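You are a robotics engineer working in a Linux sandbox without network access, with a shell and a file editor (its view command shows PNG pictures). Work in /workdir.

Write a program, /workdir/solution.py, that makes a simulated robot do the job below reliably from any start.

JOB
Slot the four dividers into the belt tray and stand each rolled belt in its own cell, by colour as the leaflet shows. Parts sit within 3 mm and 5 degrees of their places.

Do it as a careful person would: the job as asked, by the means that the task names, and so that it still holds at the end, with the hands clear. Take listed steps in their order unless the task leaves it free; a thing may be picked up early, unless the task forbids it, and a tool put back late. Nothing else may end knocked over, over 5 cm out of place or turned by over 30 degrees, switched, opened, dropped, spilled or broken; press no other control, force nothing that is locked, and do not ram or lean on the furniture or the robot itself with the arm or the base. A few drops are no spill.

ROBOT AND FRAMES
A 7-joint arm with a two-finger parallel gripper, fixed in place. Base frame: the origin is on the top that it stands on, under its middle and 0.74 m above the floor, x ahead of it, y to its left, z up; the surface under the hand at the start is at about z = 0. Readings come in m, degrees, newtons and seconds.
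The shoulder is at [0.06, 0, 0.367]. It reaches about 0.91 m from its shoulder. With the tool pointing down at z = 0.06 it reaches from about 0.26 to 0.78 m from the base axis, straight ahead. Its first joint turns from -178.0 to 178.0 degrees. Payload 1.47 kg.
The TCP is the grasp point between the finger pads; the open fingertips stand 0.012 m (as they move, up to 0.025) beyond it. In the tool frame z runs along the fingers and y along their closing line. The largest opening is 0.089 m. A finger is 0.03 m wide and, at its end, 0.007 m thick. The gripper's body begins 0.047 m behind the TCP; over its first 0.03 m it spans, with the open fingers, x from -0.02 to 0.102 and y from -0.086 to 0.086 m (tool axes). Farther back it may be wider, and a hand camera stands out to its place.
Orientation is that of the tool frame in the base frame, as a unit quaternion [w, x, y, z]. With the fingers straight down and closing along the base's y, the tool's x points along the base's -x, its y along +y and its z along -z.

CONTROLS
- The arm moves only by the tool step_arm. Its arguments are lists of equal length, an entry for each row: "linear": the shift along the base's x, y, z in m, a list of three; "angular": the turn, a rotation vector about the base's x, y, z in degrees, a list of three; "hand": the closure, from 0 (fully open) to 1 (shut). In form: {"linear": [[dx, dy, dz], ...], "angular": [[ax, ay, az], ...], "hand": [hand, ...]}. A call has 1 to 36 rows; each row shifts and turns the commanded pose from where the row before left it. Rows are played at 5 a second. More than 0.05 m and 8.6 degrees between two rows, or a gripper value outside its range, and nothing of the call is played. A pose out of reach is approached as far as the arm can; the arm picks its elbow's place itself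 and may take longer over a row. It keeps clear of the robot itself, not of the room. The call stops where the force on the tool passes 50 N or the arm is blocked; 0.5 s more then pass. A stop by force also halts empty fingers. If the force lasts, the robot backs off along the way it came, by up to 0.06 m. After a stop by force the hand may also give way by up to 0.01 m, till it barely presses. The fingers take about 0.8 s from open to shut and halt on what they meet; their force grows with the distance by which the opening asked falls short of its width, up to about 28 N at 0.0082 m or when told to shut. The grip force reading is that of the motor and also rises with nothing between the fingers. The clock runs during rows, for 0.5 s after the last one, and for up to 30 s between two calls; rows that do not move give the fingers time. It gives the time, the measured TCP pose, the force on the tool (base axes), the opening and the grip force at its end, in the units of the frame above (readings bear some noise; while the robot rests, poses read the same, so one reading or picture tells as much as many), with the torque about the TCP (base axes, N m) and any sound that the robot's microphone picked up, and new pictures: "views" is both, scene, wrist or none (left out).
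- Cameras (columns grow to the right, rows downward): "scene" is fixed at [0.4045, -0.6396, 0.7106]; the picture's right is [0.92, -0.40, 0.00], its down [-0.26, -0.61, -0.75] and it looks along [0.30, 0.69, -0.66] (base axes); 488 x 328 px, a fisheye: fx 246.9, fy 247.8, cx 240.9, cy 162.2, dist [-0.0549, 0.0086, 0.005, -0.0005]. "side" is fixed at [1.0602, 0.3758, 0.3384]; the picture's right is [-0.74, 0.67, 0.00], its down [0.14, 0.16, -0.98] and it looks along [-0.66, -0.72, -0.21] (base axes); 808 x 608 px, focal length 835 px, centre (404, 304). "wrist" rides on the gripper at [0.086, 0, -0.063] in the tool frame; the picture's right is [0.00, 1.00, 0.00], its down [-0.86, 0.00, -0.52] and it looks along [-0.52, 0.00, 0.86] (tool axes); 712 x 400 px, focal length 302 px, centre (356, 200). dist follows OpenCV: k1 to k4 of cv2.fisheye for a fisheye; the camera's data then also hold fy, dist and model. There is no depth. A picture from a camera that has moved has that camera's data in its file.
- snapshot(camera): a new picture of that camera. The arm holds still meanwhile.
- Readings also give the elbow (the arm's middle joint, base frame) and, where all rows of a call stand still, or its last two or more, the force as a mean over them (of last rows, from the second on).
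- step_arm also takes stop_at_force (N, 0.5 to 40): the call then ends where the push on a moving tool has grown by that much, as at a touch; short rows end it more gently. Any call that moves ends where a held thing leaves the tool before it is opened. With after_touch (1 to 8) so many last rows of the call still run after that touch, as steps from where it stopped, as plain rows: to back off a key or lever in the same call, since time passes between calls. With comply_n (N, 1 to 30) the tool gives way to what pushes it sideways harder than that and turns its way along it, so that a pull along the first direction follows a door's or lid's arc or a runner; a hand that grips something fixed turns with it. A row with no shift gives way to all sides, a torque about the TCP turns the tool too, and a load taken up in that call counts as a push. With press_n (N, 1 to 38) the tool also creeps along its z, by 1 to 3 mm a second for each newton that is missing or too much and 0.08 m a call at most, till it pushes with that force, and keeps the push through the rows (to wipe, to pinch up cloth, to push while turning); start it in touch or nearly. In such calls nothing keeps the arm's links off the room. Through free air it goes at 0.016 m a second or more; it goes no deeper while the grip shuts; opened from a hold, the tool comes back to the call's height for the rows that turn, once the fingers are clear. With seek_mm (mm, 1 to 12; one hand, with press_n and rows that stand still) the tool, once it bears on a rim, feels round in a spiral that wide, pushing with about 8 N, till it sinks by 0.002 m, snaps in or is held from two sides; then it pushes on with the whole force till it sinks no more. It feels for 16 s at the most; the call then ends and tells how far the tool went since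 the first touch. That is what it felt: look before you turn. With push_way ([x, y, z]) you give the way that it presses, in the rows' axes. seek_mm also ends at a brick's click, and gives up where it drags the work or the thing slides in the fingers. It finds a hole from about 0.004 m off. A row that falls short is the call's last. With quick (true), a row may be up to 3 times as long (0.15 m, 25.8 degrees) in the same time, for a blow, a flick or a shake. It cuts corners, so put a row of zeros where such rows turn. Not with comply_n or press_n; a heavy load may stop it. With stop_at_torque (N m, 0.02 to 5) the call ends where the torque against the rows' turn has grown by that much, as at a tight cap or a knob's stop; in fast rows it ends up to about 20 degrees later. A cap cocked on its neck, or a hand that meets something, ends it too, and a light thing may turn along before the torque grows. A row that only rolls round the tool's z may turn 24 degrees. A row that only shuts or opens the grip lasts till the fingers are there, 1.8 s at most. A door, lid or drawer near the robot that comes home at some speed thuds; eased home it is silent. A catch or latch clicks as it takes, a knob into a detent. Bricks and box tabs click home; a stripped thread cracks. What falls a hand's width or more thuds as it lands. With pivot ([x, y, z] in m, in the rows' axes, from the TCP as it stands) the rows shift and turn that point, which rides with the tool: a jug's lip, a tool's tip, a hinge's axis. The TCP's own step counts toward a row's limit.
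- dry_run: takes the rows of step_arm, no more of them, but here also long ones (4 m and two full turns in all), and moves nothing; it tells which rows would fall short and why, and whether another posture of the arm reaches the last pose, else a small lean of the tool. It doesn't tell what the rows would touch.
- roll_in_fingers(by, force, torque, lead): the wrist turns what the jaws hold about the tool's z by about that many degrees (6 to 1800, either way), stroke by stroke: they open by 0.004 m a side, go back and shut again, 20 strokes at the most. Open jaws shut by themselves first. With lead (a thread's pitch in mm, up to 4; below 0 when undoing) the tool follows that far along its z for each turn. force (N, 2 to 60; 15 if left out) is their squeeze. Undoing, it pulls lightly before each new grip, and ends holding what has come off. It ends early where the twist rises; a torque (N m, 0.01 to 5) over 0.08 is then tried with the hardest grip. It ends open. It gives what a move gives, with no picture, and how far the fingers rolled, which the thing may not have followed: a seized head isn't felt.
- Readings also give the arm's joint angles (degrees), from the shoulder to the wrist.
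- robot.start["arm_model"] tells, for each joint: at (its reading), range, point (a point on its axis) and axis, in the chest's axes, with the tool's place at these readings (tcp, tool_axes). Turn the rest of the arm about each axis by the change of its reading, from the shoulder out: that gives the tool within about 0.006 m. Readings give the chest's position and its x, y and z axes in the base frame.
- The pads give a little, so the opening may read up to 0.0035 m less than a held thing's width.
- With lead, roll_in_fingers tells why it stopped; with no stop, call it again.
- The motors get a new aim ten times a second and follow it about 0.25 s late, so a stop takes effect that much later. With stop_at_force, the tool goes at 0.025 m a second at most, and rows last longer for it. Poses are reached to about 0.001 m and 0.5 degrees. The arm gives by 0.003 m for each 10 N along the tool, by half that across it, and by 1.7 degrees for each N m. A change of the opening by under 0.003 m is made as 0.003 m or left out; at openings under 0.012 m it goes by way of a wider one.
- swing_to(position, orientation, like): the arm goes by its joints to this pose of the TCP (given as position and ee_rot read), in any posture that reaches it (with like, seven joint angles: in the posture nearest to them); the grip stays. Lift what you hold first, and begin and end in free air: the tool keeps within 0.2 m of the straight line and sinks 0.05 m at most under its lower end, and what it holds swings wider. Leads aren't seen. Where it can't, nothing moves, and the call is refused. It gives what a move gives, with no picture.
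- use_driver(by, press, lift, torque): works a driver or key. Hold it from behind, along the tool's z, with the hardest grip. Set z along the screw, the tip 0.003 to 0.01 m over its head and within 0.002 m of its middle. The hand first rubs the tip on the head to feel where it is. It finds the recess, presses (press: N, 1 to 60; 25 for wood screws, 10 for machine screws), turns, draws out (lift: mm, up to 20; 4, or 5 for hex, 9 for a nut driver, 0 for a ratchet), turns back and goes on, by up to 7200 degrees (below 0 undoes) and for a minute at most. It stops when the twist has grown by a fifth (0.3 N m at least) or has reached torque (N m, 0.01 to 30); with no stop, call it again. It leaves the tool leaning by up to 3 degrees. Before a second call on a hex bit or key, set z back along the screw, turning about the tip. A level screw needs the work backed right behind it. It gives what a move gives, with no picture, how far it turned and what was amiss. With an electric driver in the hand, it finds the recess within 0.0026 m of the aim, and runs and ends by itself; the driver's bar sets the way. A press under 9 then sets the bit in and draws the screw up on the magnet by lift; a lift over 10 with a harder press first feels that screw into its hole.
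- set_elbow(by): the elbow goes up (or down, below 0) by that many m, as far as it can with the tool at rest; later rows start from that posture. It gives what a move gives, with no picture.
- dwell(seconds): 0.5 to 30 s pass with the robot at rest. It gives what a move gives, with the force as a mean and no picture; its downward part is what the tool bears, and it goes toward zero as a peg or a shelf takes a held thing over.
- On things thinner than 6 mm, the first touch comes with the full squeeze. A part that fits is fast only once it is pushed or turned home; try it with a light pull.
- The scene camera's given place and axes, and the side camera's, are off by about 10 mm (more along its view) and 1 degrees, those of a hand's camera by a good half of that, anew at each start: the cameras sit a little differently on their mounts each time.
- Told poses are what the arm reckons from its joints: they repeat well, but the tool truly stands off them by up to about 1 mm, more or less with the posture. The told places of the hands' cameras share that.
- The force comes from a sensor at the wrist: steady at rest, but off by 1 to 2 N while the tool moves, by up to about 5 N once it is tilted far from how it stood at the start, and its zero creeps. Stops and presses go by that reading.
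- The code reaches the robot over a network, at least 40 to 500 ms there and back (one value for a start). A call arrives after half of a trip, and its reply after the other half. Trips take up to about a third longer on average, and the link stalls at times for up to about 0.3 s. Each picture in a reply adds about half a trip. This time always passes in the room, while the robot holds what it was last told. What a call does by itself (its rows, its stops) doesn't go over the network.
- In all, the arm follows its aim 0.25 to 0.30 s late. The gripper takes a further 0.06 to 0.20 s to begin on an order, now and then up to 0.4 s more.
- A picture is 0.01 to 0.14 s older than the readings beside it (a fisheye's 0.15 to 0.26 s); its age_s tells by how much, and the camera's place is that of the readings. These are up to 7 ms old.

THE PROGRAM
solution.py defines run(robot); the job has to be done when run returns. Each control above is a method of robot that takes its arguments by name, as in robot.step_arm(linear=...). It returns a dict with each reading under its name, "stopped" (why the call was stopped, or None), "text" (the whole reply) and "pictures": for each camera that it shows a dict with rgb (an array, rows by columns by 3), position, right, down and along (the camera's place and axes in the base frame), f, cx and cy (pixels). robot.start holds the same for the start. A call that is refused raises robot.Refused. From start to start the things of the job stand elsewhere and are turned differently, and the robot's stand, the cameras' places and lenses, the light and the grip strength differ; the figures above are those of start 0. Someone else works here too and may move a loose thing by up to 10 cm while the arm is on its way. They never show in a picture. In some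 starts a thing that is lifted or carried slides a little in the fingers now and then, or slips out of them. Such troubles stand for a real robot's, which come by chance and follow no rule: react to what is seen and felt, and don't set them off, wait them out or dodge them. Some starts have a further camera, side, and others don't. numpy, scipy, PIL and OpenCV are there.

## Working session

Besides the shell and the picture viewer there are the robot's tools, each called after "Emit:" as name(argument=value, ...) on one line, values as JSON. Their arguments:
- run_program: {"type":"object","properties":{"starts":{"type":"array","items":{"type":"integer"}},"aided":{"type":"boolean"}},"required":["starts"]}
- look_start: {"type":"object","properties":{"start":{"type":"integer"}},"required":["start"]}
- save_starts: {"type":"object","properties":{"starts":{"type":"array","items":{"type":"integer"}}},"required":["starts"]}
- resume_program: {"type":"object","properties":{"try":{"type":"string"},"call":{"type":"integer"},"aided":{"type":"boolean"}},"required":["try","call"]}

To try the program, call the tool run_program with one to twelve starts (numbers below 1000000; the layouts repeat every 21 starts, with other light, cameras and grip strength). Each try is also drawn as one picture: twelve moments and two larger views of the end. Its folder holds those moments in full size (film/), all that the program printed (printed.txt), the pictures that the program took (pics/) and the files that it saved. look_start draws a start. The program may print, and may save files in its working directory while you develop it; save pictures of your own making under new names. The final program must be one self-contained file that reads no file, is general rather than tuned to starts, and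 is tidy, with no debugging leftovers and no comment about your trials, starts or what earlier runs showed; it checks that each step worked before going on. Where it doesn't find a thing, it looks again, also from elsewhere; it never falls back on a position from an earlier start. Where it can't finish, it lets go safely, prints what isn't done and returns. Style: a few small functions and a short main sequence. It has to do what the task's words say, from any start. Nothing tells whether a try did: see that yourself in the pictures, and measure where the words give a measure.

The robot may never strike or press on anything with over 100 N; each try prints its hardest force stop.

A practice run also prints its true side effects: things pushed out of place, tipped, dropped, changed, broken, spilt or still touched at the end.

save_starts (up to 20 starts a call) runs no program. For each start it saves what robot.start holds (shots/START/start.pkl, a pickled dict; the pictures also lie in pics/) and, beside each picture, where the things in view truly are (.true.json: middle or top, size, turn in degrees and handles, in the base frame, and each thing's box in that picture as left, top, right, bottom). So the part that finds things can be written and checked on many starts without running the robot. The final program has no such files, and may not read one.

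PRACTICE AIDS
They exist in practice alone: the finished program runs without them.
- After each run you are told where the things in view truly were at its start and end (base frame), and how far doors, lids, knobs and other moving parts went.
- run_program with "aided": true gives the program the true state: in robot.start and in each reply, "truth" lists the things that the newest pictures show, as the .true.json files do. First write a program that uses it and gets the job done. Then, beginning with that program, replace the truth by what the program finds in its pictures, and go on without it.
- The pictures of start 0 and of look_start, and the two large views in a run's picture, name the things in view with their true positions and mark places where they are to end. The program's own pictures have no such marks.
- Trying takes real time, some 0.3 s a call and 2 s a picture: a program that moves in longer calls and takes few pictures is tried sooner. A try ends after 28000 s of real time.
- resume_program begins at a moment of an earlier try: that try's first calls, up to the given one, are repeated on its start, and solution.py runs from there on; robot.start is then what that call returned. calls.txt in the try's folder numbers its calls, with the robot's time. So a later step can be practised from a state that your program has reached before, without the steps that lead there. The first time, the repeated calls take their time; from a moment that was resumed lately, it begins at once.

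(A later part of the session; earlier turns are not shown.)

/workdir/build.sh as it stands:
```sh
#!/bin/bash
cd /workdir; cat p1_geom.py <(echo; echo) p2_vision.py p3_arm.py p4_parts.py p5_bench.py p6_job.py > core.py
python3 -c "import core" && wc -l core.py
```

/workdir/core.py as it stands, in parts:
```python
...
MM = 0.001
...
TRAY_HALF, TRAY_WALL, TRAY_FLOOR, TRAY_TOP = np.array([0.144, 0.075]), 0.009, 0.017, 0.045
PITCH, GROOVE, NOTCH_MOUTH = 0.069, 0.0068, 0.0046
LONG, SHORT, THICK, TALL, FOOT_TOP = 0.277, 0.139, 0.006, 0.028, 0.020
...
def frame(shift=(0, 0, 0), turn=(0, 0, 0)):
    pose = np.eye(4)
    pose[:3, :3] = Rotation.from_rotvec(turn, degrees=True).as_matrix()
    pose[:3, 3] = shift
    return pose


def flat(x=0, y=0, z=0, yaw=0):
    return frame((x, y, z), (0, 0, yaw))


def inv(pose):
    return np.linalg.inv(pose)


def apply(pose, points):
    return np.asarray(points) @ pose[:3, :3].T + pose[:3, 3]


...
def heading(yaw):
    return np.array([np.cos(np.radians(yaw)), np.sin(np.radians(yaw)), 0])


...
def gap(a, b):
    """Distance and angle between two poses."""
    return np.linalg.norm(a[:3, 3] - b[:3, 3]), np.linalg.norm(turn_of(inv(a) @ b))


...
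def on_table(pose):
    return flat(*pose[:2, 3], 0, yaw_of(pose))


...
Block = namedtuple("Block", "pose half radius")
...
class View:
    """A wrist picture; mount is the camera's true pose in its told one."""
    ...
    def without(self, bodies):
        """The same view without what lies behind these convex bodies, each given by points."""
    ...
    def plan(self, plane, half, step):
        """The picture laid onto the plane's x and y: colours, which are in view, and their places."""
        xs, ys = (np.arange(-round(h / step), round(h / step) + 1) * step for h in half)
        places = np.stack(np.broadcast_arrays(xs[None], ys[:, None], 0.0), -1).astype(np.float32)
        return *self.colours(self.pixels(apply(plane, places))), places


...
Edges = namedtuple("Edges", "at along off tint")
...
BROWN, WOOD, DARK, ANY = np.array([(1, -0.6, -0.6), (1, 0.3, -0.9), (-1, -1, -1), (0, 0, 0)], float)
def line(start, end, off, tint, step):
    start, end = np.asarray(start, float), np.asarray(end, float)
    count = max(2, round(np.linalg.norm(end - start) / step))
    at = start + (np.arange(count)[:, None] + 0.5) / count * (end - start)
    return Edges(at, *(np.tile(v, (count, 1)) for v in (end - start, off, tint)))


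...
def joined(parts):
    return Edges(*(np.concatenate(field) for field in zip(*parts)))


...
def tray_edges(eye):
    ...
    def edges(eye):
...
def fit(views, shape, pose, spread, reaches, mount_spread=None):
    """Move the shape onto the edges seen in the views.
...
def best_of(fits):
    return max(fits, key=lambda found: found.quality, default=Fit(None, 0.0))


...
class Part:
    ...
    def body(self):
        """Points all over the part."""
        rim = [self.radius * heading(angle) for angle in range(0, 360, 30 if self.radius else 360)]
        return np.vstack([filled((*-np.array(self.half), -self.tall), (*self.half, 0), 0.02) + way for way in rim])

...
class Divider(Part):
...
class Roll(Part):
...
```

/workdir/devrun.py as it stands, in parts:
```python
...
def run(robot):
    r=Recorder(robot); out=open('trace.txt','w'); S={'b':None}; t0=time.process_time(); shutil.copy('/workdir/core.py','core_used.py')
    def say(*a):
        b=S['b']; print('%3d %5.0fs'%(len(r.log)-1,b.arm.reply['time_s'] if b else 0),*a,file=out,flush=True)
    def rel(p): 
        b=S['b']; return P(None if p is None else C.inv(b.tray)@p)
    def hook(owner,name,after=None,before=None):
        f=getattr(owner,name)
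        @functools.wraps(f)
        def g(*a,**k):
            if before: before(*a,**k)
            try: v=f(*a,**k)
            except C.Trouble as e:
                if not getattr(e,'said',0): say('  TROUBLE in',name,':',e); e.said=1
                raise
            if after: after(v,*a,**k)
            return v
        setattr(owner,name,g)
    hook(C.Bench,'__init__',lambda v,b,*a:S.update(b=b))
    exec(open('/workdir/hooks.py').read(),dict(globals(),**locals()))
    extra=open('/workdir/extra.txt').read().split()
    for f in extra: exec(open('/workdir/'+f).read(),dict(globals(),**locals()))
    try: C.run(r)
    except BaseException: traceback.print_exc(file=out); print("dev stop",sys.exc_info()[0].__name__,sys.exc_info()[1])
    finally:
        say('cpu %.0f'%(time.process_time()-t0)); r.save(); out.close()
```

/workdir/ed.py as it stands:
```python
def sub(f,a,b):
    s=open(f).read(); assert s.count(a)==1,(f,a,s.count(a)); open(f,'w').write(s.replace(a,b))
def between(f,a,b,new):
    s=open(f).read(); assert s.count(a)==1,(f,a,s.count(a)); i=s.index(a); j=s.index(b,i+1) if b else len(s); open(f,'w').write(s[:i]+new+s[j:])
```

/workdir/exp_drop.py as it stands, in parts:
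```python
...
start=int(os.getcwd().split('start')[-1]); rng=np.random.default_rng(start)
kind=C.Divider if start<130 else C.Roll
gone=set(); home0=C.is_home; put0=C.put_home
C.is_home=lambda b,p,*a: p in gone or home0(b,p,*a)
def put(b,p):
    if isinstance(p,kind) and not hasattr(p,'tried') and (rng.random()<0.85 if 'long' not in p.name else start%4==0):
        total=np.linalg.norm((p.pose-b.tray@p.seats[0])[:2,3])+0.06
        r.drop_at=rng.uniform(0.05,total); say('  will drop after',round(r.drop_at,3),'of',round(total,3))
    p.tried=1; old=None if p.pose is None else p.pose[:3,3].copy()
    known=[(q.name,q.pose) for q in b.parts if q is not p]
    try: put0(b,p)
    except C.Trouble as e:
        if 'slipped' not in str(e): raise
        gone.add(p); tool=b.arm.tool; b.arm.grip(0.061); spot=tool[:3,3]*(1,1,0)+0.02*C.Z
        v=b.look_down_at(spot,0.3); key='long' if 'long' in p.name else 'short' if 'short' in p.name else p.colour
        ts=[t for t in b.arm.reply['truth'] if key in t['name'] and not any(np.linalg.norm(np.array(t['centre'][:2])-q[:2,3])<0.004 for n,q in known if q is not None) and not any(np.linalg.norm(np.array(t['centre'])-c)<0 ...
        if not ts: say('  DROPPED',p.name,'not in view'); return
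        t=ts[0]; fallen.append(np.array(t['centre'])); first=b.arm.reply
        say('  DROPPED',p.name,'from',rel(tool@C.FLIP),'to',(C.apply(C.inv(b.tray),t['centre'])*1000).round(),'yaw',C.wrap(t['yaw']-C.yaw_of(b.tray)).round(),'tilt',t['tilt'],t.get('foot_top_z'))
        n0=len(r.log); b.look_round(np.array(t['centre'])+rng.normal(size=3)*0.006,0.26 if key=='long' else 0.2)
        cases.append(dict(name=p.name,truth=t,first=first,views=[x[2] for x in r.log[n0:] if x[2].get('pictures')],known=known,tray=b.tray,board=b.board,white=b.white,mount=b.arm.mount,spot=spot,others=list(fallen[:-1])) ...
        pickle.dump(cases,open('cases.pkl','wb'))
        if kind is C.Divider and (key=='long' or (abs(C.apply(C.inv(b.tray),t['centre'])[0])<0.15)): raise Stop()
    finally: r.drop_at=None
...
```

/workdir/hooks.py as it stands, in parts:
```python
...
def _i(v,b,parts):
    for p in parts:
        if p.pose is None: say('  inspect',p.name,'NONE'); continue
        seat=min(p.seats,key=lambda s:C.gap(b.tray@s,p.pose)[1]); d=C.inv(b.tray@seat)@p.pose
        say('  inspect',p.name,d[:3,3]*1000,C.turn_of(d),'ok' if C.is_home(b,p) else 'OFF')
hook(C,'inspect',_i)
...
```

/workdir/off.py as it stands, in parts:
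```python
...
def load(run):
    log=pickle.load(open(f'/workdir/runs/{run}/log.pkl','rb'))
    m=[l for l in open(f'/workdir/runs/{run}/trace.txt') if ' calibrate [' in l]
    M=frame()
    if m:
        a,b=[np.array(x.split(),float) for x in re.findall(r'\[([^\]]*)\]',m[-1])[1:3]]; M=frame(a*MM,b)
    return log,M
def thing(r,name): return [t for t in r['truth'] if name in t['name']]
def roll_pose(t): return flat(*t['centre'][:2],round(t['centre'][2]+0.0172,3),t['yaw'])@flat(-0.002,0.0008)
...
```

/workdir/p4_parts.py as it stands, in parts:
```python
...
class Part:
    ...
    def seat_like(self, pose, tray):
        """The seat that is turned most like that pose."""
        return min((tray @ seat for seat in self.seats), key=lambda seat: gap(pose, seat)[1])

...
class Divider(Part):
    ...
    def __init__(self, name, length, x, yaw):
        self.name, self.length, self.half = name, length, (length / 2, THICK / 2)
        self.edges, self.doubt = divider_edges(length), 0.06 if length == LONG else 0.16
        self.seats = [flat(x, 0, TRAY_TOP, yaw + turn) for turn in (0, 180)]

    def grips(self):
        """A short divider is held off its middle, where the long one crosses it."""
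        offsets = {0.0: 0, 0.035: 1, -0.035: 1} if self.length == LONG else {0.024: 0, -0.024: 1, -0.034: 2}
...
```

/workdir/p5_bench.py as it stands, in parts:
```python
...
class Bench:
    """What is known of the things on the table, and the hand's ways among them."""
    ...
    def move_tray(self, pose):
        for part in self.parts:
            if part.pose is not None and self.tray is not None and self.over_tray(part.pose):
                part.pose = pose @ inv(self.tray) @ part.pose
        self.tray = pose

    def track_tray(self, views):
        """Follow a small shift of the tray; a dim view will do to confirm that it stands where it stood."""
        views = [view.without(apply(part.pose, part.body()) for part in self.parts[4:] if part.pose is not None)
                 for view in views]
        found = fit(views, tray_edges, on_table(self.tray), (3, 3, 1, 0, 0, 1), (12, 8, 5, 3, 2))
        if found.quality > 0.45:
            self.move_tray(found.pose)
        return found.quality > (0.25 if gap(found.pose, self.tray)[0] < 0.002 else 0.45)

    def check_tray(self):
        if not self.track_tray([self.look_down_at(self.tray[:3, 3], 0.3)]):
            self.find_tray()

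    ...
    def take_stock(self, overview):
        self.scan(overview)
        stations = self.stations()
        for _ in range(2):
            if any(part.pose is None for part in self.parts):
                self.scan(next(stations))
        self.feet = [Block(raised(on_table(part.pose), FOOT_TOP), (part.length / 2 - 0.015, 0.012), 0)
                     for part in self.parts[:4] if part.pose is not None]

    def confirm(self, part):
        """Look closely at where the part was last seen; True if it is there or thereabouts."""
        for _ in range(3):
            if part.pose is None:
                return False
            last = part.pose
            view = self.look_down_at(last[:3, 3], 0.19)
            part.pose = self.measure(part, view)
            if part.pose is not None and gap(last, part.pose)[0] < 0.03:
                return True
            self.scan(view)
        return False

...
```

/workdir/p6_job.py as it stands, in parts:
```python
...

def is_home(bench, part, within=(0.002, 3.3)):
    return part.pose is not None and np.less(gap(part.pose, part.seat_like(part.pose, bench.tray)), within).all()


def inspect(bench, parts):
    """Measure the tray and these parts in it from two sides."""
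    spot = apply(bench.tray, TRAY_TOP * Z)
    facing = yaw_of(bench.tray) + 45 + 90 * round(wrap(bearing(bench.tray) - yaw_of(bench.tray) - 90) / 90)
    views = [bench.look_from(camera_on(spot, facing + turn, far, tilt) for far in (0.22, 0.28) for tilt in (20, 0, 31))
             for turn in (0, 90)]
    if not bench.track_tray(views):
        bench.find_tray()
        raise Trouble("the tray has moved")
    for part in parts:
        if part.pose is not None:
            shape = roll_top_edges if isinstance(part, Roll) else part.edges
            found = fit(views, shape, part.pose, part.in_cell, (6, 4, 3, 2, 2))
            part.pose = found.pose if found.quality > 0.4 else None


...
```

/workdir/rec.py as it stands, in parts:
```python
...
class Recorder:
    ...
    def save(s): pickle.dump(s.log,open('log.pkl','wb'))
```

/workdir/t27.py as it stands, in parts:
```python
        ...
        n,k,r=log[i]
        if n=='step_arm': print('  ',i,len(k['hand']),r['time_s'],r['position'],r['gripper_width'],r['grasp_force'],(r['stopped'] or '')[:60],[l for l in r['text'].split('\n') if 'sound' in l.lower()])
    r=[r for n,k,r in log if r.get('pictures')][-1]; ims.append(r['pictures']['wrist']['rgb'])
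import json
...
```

View /workdir/v/a.png

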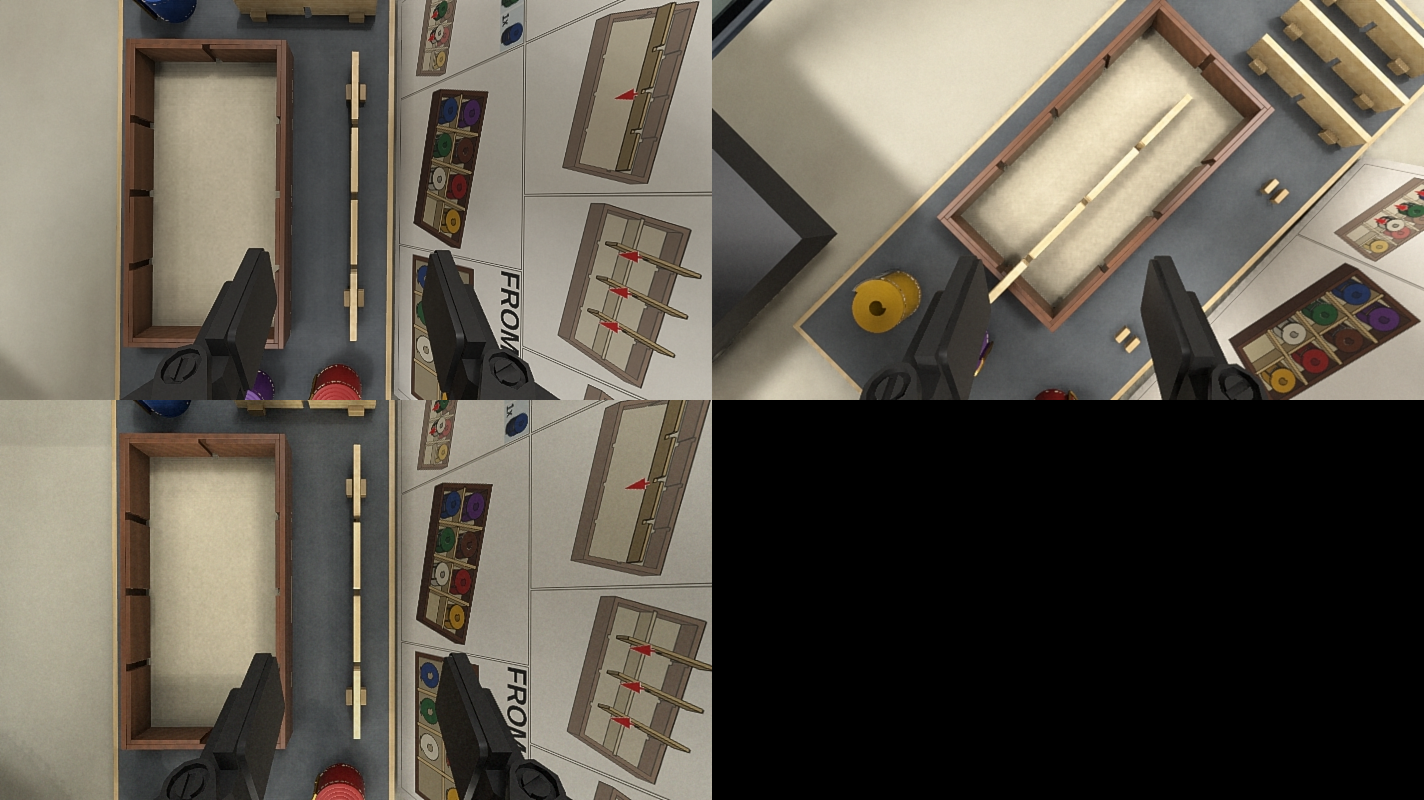

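```bash
cd /workdir
cat > t28.py <<'E'
# tray tracking on all logged close views: present model against one with the seated dividers
from off import *
def placed(edges,pose):
    top=edges.at[:,2]>-MM
    return Edges(apply(pose,edges.at[top]),edges.along[top]@pose[:3,:3].T,edges.off[top]@pose[:3,:3].T,edges.tint[top])
D=[Divider('l',LONG,0,0)]+[Divider('s',SHORT,x,90) for x in (-PITCH,0,PITCH)]
R=Roll('red',(0,0)); rng=np.random.default_rng(0)
res={}
for run in sys.argv[1:]:
    log,M=load(run)
    for i,(n,k,r) in enumerate(log):
        if i<25 or not r.get('pictures') or not thing(r,'tray'): continue
        t=thing(r,'tray')[0]; T=flat(*t['centre'][:2],0,t['yaw'])
        if (abs(apply(inv(T),r['position'])[:2])>TRAY_HALF+0.03).any(): continue
        v=View(r,M); bodies=[apply(roll_pose(x),R.body()) for x in thing(r,'roll')]
        seated=[]
        for x in thing(r,'divider'):
            p=flat(*x['centre'][:2],x['centre'][2]+0.014,x['yaw'])
            s=[d for d in D if (d.length==LONG)==('long' in x['name']) and gap(T@d.seats[0],p)[0]<0.003]
            if s: seated+=s
            elif x['centre'][2]>0.04: bodies.append(apply(p,D['long' not in x['name']].body()))
        v=v.without(bodies)
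        new=lambda eye: joined([tray_edges(eye)]+[placed(d.edges(apply(inv(d.seats[0]),eye)),d.seats[0]) for d in seated])
        for off in (0.0007,0.005):
            g=T@flat(*off*heading(rng.uniform(0,360)),rng.normal()*off*100)
            for name,shape in (('old',tray_edges),('new',new)):
                f=fit([v],shape,g,(3,3,1,0,0,1),(12,8,5,3,2)); d=inv(T)@f.pose
                here=apply(inv(T),r['position'])*(1,1,0)
                res.setdefault((name,off,len(seated)),[]).append((np.linalg.norm((apply(d,here)-here)[:2])*1000,f.quality,run,i))
for k in sorted(res):
    e=np.array([x[:2] for x in res[k]]); print(k,len(e),'err med %.2f p90 %.2f max %.1f n>2: %d'%(np.median(e[:,0]),np.percentile(e[:,0],90),e[:,0].max(),(e[:,0]>2).sum()),'q min %.2f p10 %.2f med %.2f'%(e[:,1].min(),np.percentile(e[:,1],10),np.median(e[:,1])),'bad q',np.sort(e[e[:,0]>2,1])[-4:], [x[2:] for x in res[k] if x[0]>2][:2] if k[0]=='new' else '')
E
time python3 t28.py 017_start200 017_start201 017_start209 017_start210 013_start13 013_start15 013_start16 013_start17 013_start18 013_start7
```

```text
('new', 0.0007, 0) 22 err med 0.73 p90 0.98 max 2.5 n>2: 2 q min 0.67 p10 0.86 med 0.89 bad q [0.67 0.76] [('017_start209', 30), ('013_start15', 28)]
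('new', 0.0007, 1) 52 err med 0.63 p90 1.04 max 1.3 n>2: 0 q min 0.77 p10 0.81 med 0.85 bad q [] []
('new', 0.0007, 2) 42 err med 0.61 p90 0.95 max 1.3 n>2: 0 q min 0.73 p10 0.75 med 0.79 bad q [] []
('new', 0.0007, 3) 56 err med 0.79 p90 1.13 max 1.4 n>2: 0 q min 0.76 p10 0.78 med 0.81 bad q [] []
('new', 0.0007, 4) 260 err med 0.73 p90 1.05 max 1.5 n>2: 0 q min 0.68 p10 0.73 med 0.79 bad q [] []
('new', 0.005, 0) 22 err med 2.23 p90 6.58 max 7.3 n>2: 15 q min 0.44 p10 0.47 med 0.60 bad q [0.76 0.77 0.78 0.8 ] [('017_start200', 36), ('017_start200', 38)]
('new', 0.005, 1) 52 err med 0.66 p90 5.00 max 6.7 n>2: 11 q min 0.27 p10 0.64 med 0.84 bad q [0.71 0.72 0.76 0.84] [('017_start201', 45), ('017_start209', 52)]
('new', 0.005, 2) 42 err med 0.62 p90 1.26 max 6.4 n>2: 4 q min 0.27 p10 0.54 med 0.79 bad q [0.27 0.43 0.46 0.52] [('017_start201', 101), ('017_start201', 123)]
('new', 0.005, 3) 56 err med 0.79 p90 2.68 max 5.3 n>2: 6 q min 0.51 p10 0.67 med 0.80 bad q [0.55 0.57 0.57 0.59] [('013_start13', 133), ('013_start15', 146)]
('new', 0.005, 4) 260 err med 0.80 p90 4.51 max 6.5 n>2: 47 q min 0.28 p10 0.54 med 0.78 bad q [0.64 0.64 0.65 0.67] [('017_start200', 174), ('017_start200', 199)]
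('old', 0.0007, 0) 22 err med 0.73 p90 0.98 max 2.5 n>2: 2 q min 0.67 p10 0.86 med 0.89 bad q [0.67 0.76] 
('old', 0.0007, 1) 52 err med 0.64 p90 1.00 max 1.3 n>2: 0 q min 0.74 p10 0.81 med 0.88 bad q [] 
('old', 0.0007, 2) 42 err med 0.51 p90 0.87 max 1.0 n>2: 0 q min 0.71 p10 0.77 med 0.81 bad q [] 
('old', 0.0007, 3) 56 err med 0.67 p90 1.00 max 1.2 n>2: 0 q min 0.70 p10 0.72 med 0.76 bad q [] 
('old', 0.0007, 4) 260 err med 0.68 p90 1.09 max 4.1 n>2: 7 q min 0.44 p10 0.71 med 0.79 bad q [0.65 0.65 0.66 0.72] 
('old', 0.005, 0) 22 err med 2.23 p90 6.58 max 7.3 n>2: 15 q min 0.44 p10 0.47 med 0.60 bad q [0.76 0.77 0.78 0.8 ] 
('old', 0.005, 1) 52 err med 1.02 p90 5.51 max 7.1 n>2: 19 q min 0.27 p10 0.40 med 0.81 bad q [0.67 0.67 0.82 0.83] 
('old', 0.005, 2) 42 err med 0.87 p90 4.81 max 7.9 n>2: 17 q min 0.28 p10 0.45 med 0.78 bad q [0.62 0.63 0.64 0.64] 
('old', 0.005, 3) 56 err med 3.62 p90 5.43 max 7.0 n>2: 34 q min 0.35 p10 0.43 med 0.56 bad q [0.59 0.6  0.62 0.63] 
('old', 0.005, 4) 260 err med 1.62 p90 5.41 max 8.3 n>2: 123 q min 0.31 p10 0.44 med 0.66 bad q [0.7  0.72 0.72 0.74] 
real	0m54.793s
user	0m52.931s
sys	0m0.746s
```

```bash
cd /workdir; python3 - <<'E'
from ed import *
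between('t28.py',"            for name,shape in (('old'","                here=",'''            for name,shape in (('new',new),):
                fs=[fit([v],shape,g@flat(x,y),(3,3,1,0,0,1),(10,6,4,3,2)) for x,y in product((0,-0.005,0.005),repeat=2)]
                f=best_of(fs); f=f if f.quality>fs[0].quality+0.03 else fs[0]; d=inv(T)@f.pose
''')
sub('t28.py',"for off in (0.0007,0.005):","for off in (0.0007,0.006):")
E
time python3 t28.py 017_start200 017_start201 017_start209 017_start210 013_start13 013_start15 013_start16
```

```text
('new', 0.0007, 0) 16 err med 0.69 p90 0.89 max 2.5 n>2: 1 q min 0.67 p10 0.86 med 0.90 bad q [0.67] [('013_start15', 28)]
('new', 0.0007, 1) 35 err med 0.60 p90 0.88 max 1.0 n>2: 0 q min 0.77 p10 0.82 med 0.86 bad q [] []
('new', 0.0007, 2) 31 err med 0.62 p90 0.99 max 1.3 n>2: 0 q min 0.73 p10 0.75 med 0.79 bad q [] []
('new', 0.0007, 3) 47 err med 0.82 p90 1.19 max 1.4 n>2: 0 q min 0.77 p10 0.78 med 0.81 bad q [] []
('new', 0.0007, 4) 169 err med 0.76 p90 1.05 max 1.4 n>2: 0 q min 0.68 p10 0.73 med 0.81 bad q [] []
('new', 0.006, 0) 16 err med 0.70 p90 1.61 max 2.6 n>2: 2 q min 0.68 p10 0.81 med 0.89 bad q [0.68 0.77] [('017_start209', 30), ('013_start15', 28)]
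('new', 0.006, 1) 35 err med 0.63 p90 0.93 max 6.4 n>2: 1 q min 0.77 p10 0.82 med 0.85 bad q [0.85] [('013_start15', 49)]
('new', 0.006, 2) 31 err med 0.63 p90 0.99 max 1.3 n>2: 0 q min 0.73 p10 0.75 med 0.79 bad q [] []
('new', 0.006, 3) 47 err med 0.82 p90 1.19 max 1.4 n>2: 0 q min 0.77 p10 0.78 med 0.81 bad q [] []
('new', 0.006, 4) 169 err med 0.77 p90 1.07 max 1.4 n>2: 0 q min 0.68 p10 0.73 med 0.81 bad q [] []
real	2m50.396s
user	2m50.239s
sys	0m0.231s
```

```bash
cd /workdir; cat > t29.py <<'E'
from off import *
log,M=load('017_start210')
r=log[296][2]; v=View(r,M); T=flat(.42,-.255,0,180)
rgb,sh,pl=v.plan(T@flat(-0.09,0.09,0.020),(0.23,0.07),0.0005)
im=rgb[::-1].astype(np.uint8).copy()
for x in np.arange(-0.31,0.14,0.01):
    u=int((x+0.32)/0.0005); cv2.line(im,(u,0),(u,12 if round(x*100)%5==0 else 5),(255,0,0),1)
for y in np.arange(0.02,0.16,0.01):
    u=int((0.16-y)/0.0005); cv2.line(im,(0,u),(12 if round(y*100)%5==0 else 5,u),(255,0,0),1)
log,M=load('015_start131'); r=[r for n,k,r in log if r.get('pictures')][-1]; v=View(r,M); T=flat(.255,.42,0,-90)
rgb,sh,pl=v.plan(T@frame((-0.19+0.003,0.09,0.025),(0,0,90))@frame(turn=(90,0,0)),(0.115,0.03),0.00025)
im2=rgb[::-1].astype(np.uint8).copy()
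for x in np.arange(-0.11,0.115,0.01):
    u=int((x+0.115)/0.00025); cv2.line(im2,(u,0),(u,12 if round(x*100)%5==0 else 5),(255,0,0),1)
Image.fromarray(np.vstack([im,im2])).save('v/a.png')
E
python3 t29.py
```

```text
(no output)
```

View /workdir/v/a.png

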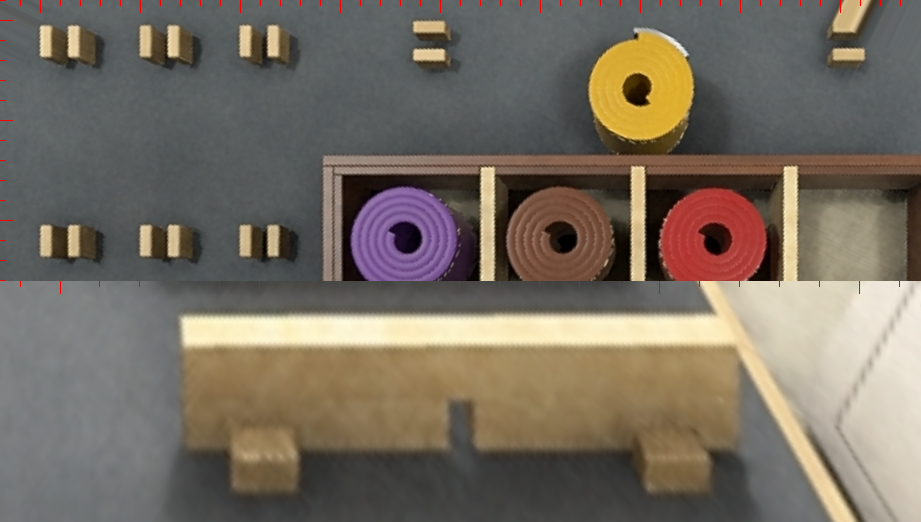

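```bash
cd /workdir; python3 - <<'E'
from ed import *
sub('p4_parts.py','''        self.seats = [flat(x, 0, TRAY_TOP, yaw + turn) for turn in (0, 180)]
''','''        self.seats = [flat(x, 0, TRAY_TOP, yaw + turn) for turn in (0, 180)]
        self.seated_edges = [line(*apply(seat, [(end, THICK / 2, 0) for end in (-length / 2, length / 2)]),
                                  seat[:3, 1], WOOD, 0.004) for seat in self.seats]
''')
between('p5_bench.py','    def track_tray','    def check_tray','''    def is_home(self, part, within=(0.002, 3.3)):
        return part.pose is not None and np.less(gap(part.pose, part.seat_like(part.pose, self.tray)), within).all()

    def track_tray(self, views):
        """Follow a small shift of the tray; a dim view will do to confirm that it stands where it stood."""
        views = [view.without(apply(part.pose, part.body()) for part in self.parts[4:] if part.pose is not None)
                 for view in views]
        grid = [edges for part in self.parts[:4] if self.is_home(part) for edges in part.seated_edges]
        fits = [fit(views, lambda eye: joined([tray_edges(eye)] + grid), on_table(self.tray) @ flat(*shift),
                    (3, 3, 1, 0, 0, 1), (10, 6, 4, 3, 2)) for shift in product((0, -0.005, 0.005), repeat=2)]
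        found = best_of(fits) if best_of(fits).quality > fits[0].quality + 0.03 else fits[0]
        if found.quality > 0.55:
            self.move_tray(found.pose)
        return found.quality > (0.3 if gap(found.pose, self.tray)[0] < 0.002 else 0.55)

''')
between('p6_job.py','def is_home','def inspect','')
import re
s=open('p6_job.py').read(); open('p6_job.py','w').write(s.replace('is_home(bench, ','bench.is_home('))
between('p5_bench.py','        self.feet = [Block(raised','    def confirm','''        dividers = [part for part in self.parts[:4] if part.pose is not None]
        self.feet = [Block(on_table(part.pose) @ flat(side * 0.368 * part.length, 0, FOOT_TOP), (0.01, 0.011), 0)
                     for part in dividers for side in (-1, 1)]
        for part, pose in zip(dividers, sorted((part.pose for part in dividers), key=lambda pose: gap(pose, self.tray)[0])):
            part.pose = pose if len(dividers) == 4 else part.pose

''')
sub('hooks.py','C.is_home(b,p)','b.is_home(p)')
sub('exp_drop.py','home0=C.is_home','home0=C.Bench.is_home')
sub('exp_drop.py','C.is_home=lambda b,p,*a: p in gone or home0(b,p,*a)','C.Bench.is_home=lambda b,p,*a: (p in gone and sys._getframe(1).f_code.co_name in ("fill","<genexpr>")) or home0(b,p,*a)')
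sub('exp_drop.py','start<130','start<309')
sub('exp_drop.py','start%4==0','start%3==0')
sub('exp_drop.py','rng.uniform(0.05,total)','rng.uniform(0.03,0.8*total)')
sub('exp_drop.py',"if kind is C.Divider and (key=='long' or","if key=='long' or (key=='short' and")
sub('exp_drop.py',"['centre'])[0])<0.15)): raise","['centre'])[0])<0.10): raise")
sub('exp_drop.py',"key=='short' and (abs(","key=='short' and abs(")
E
tail -9 exp_drop.py | cut -c1-160; ./build.sh; python3 -m py_compile exp_drop.py; echo exp_drop.py > extra.txt; cat solution.py
```

```text
        pickle.dump(cases,open('cases.pkl','wb'))
        if key=='long' or (key=='short' and abs(C.apply(C.inv(b.tray),t['centre'])[0])<0.10): raise Stop()
    finally: r.drop_at=None
class Stop(BaseException): pass
cases=[]; fallen=[]
C.put_home=put
C.inspect=lambda b,parts:None
if kind is C.Divider:
    fill0=C.fill; C.fill=lambda b,parts: fill0(b,parts[:4])
1212 core.py
import sys; sys.path.insert(0,'/workdir')
from devrun import run
```

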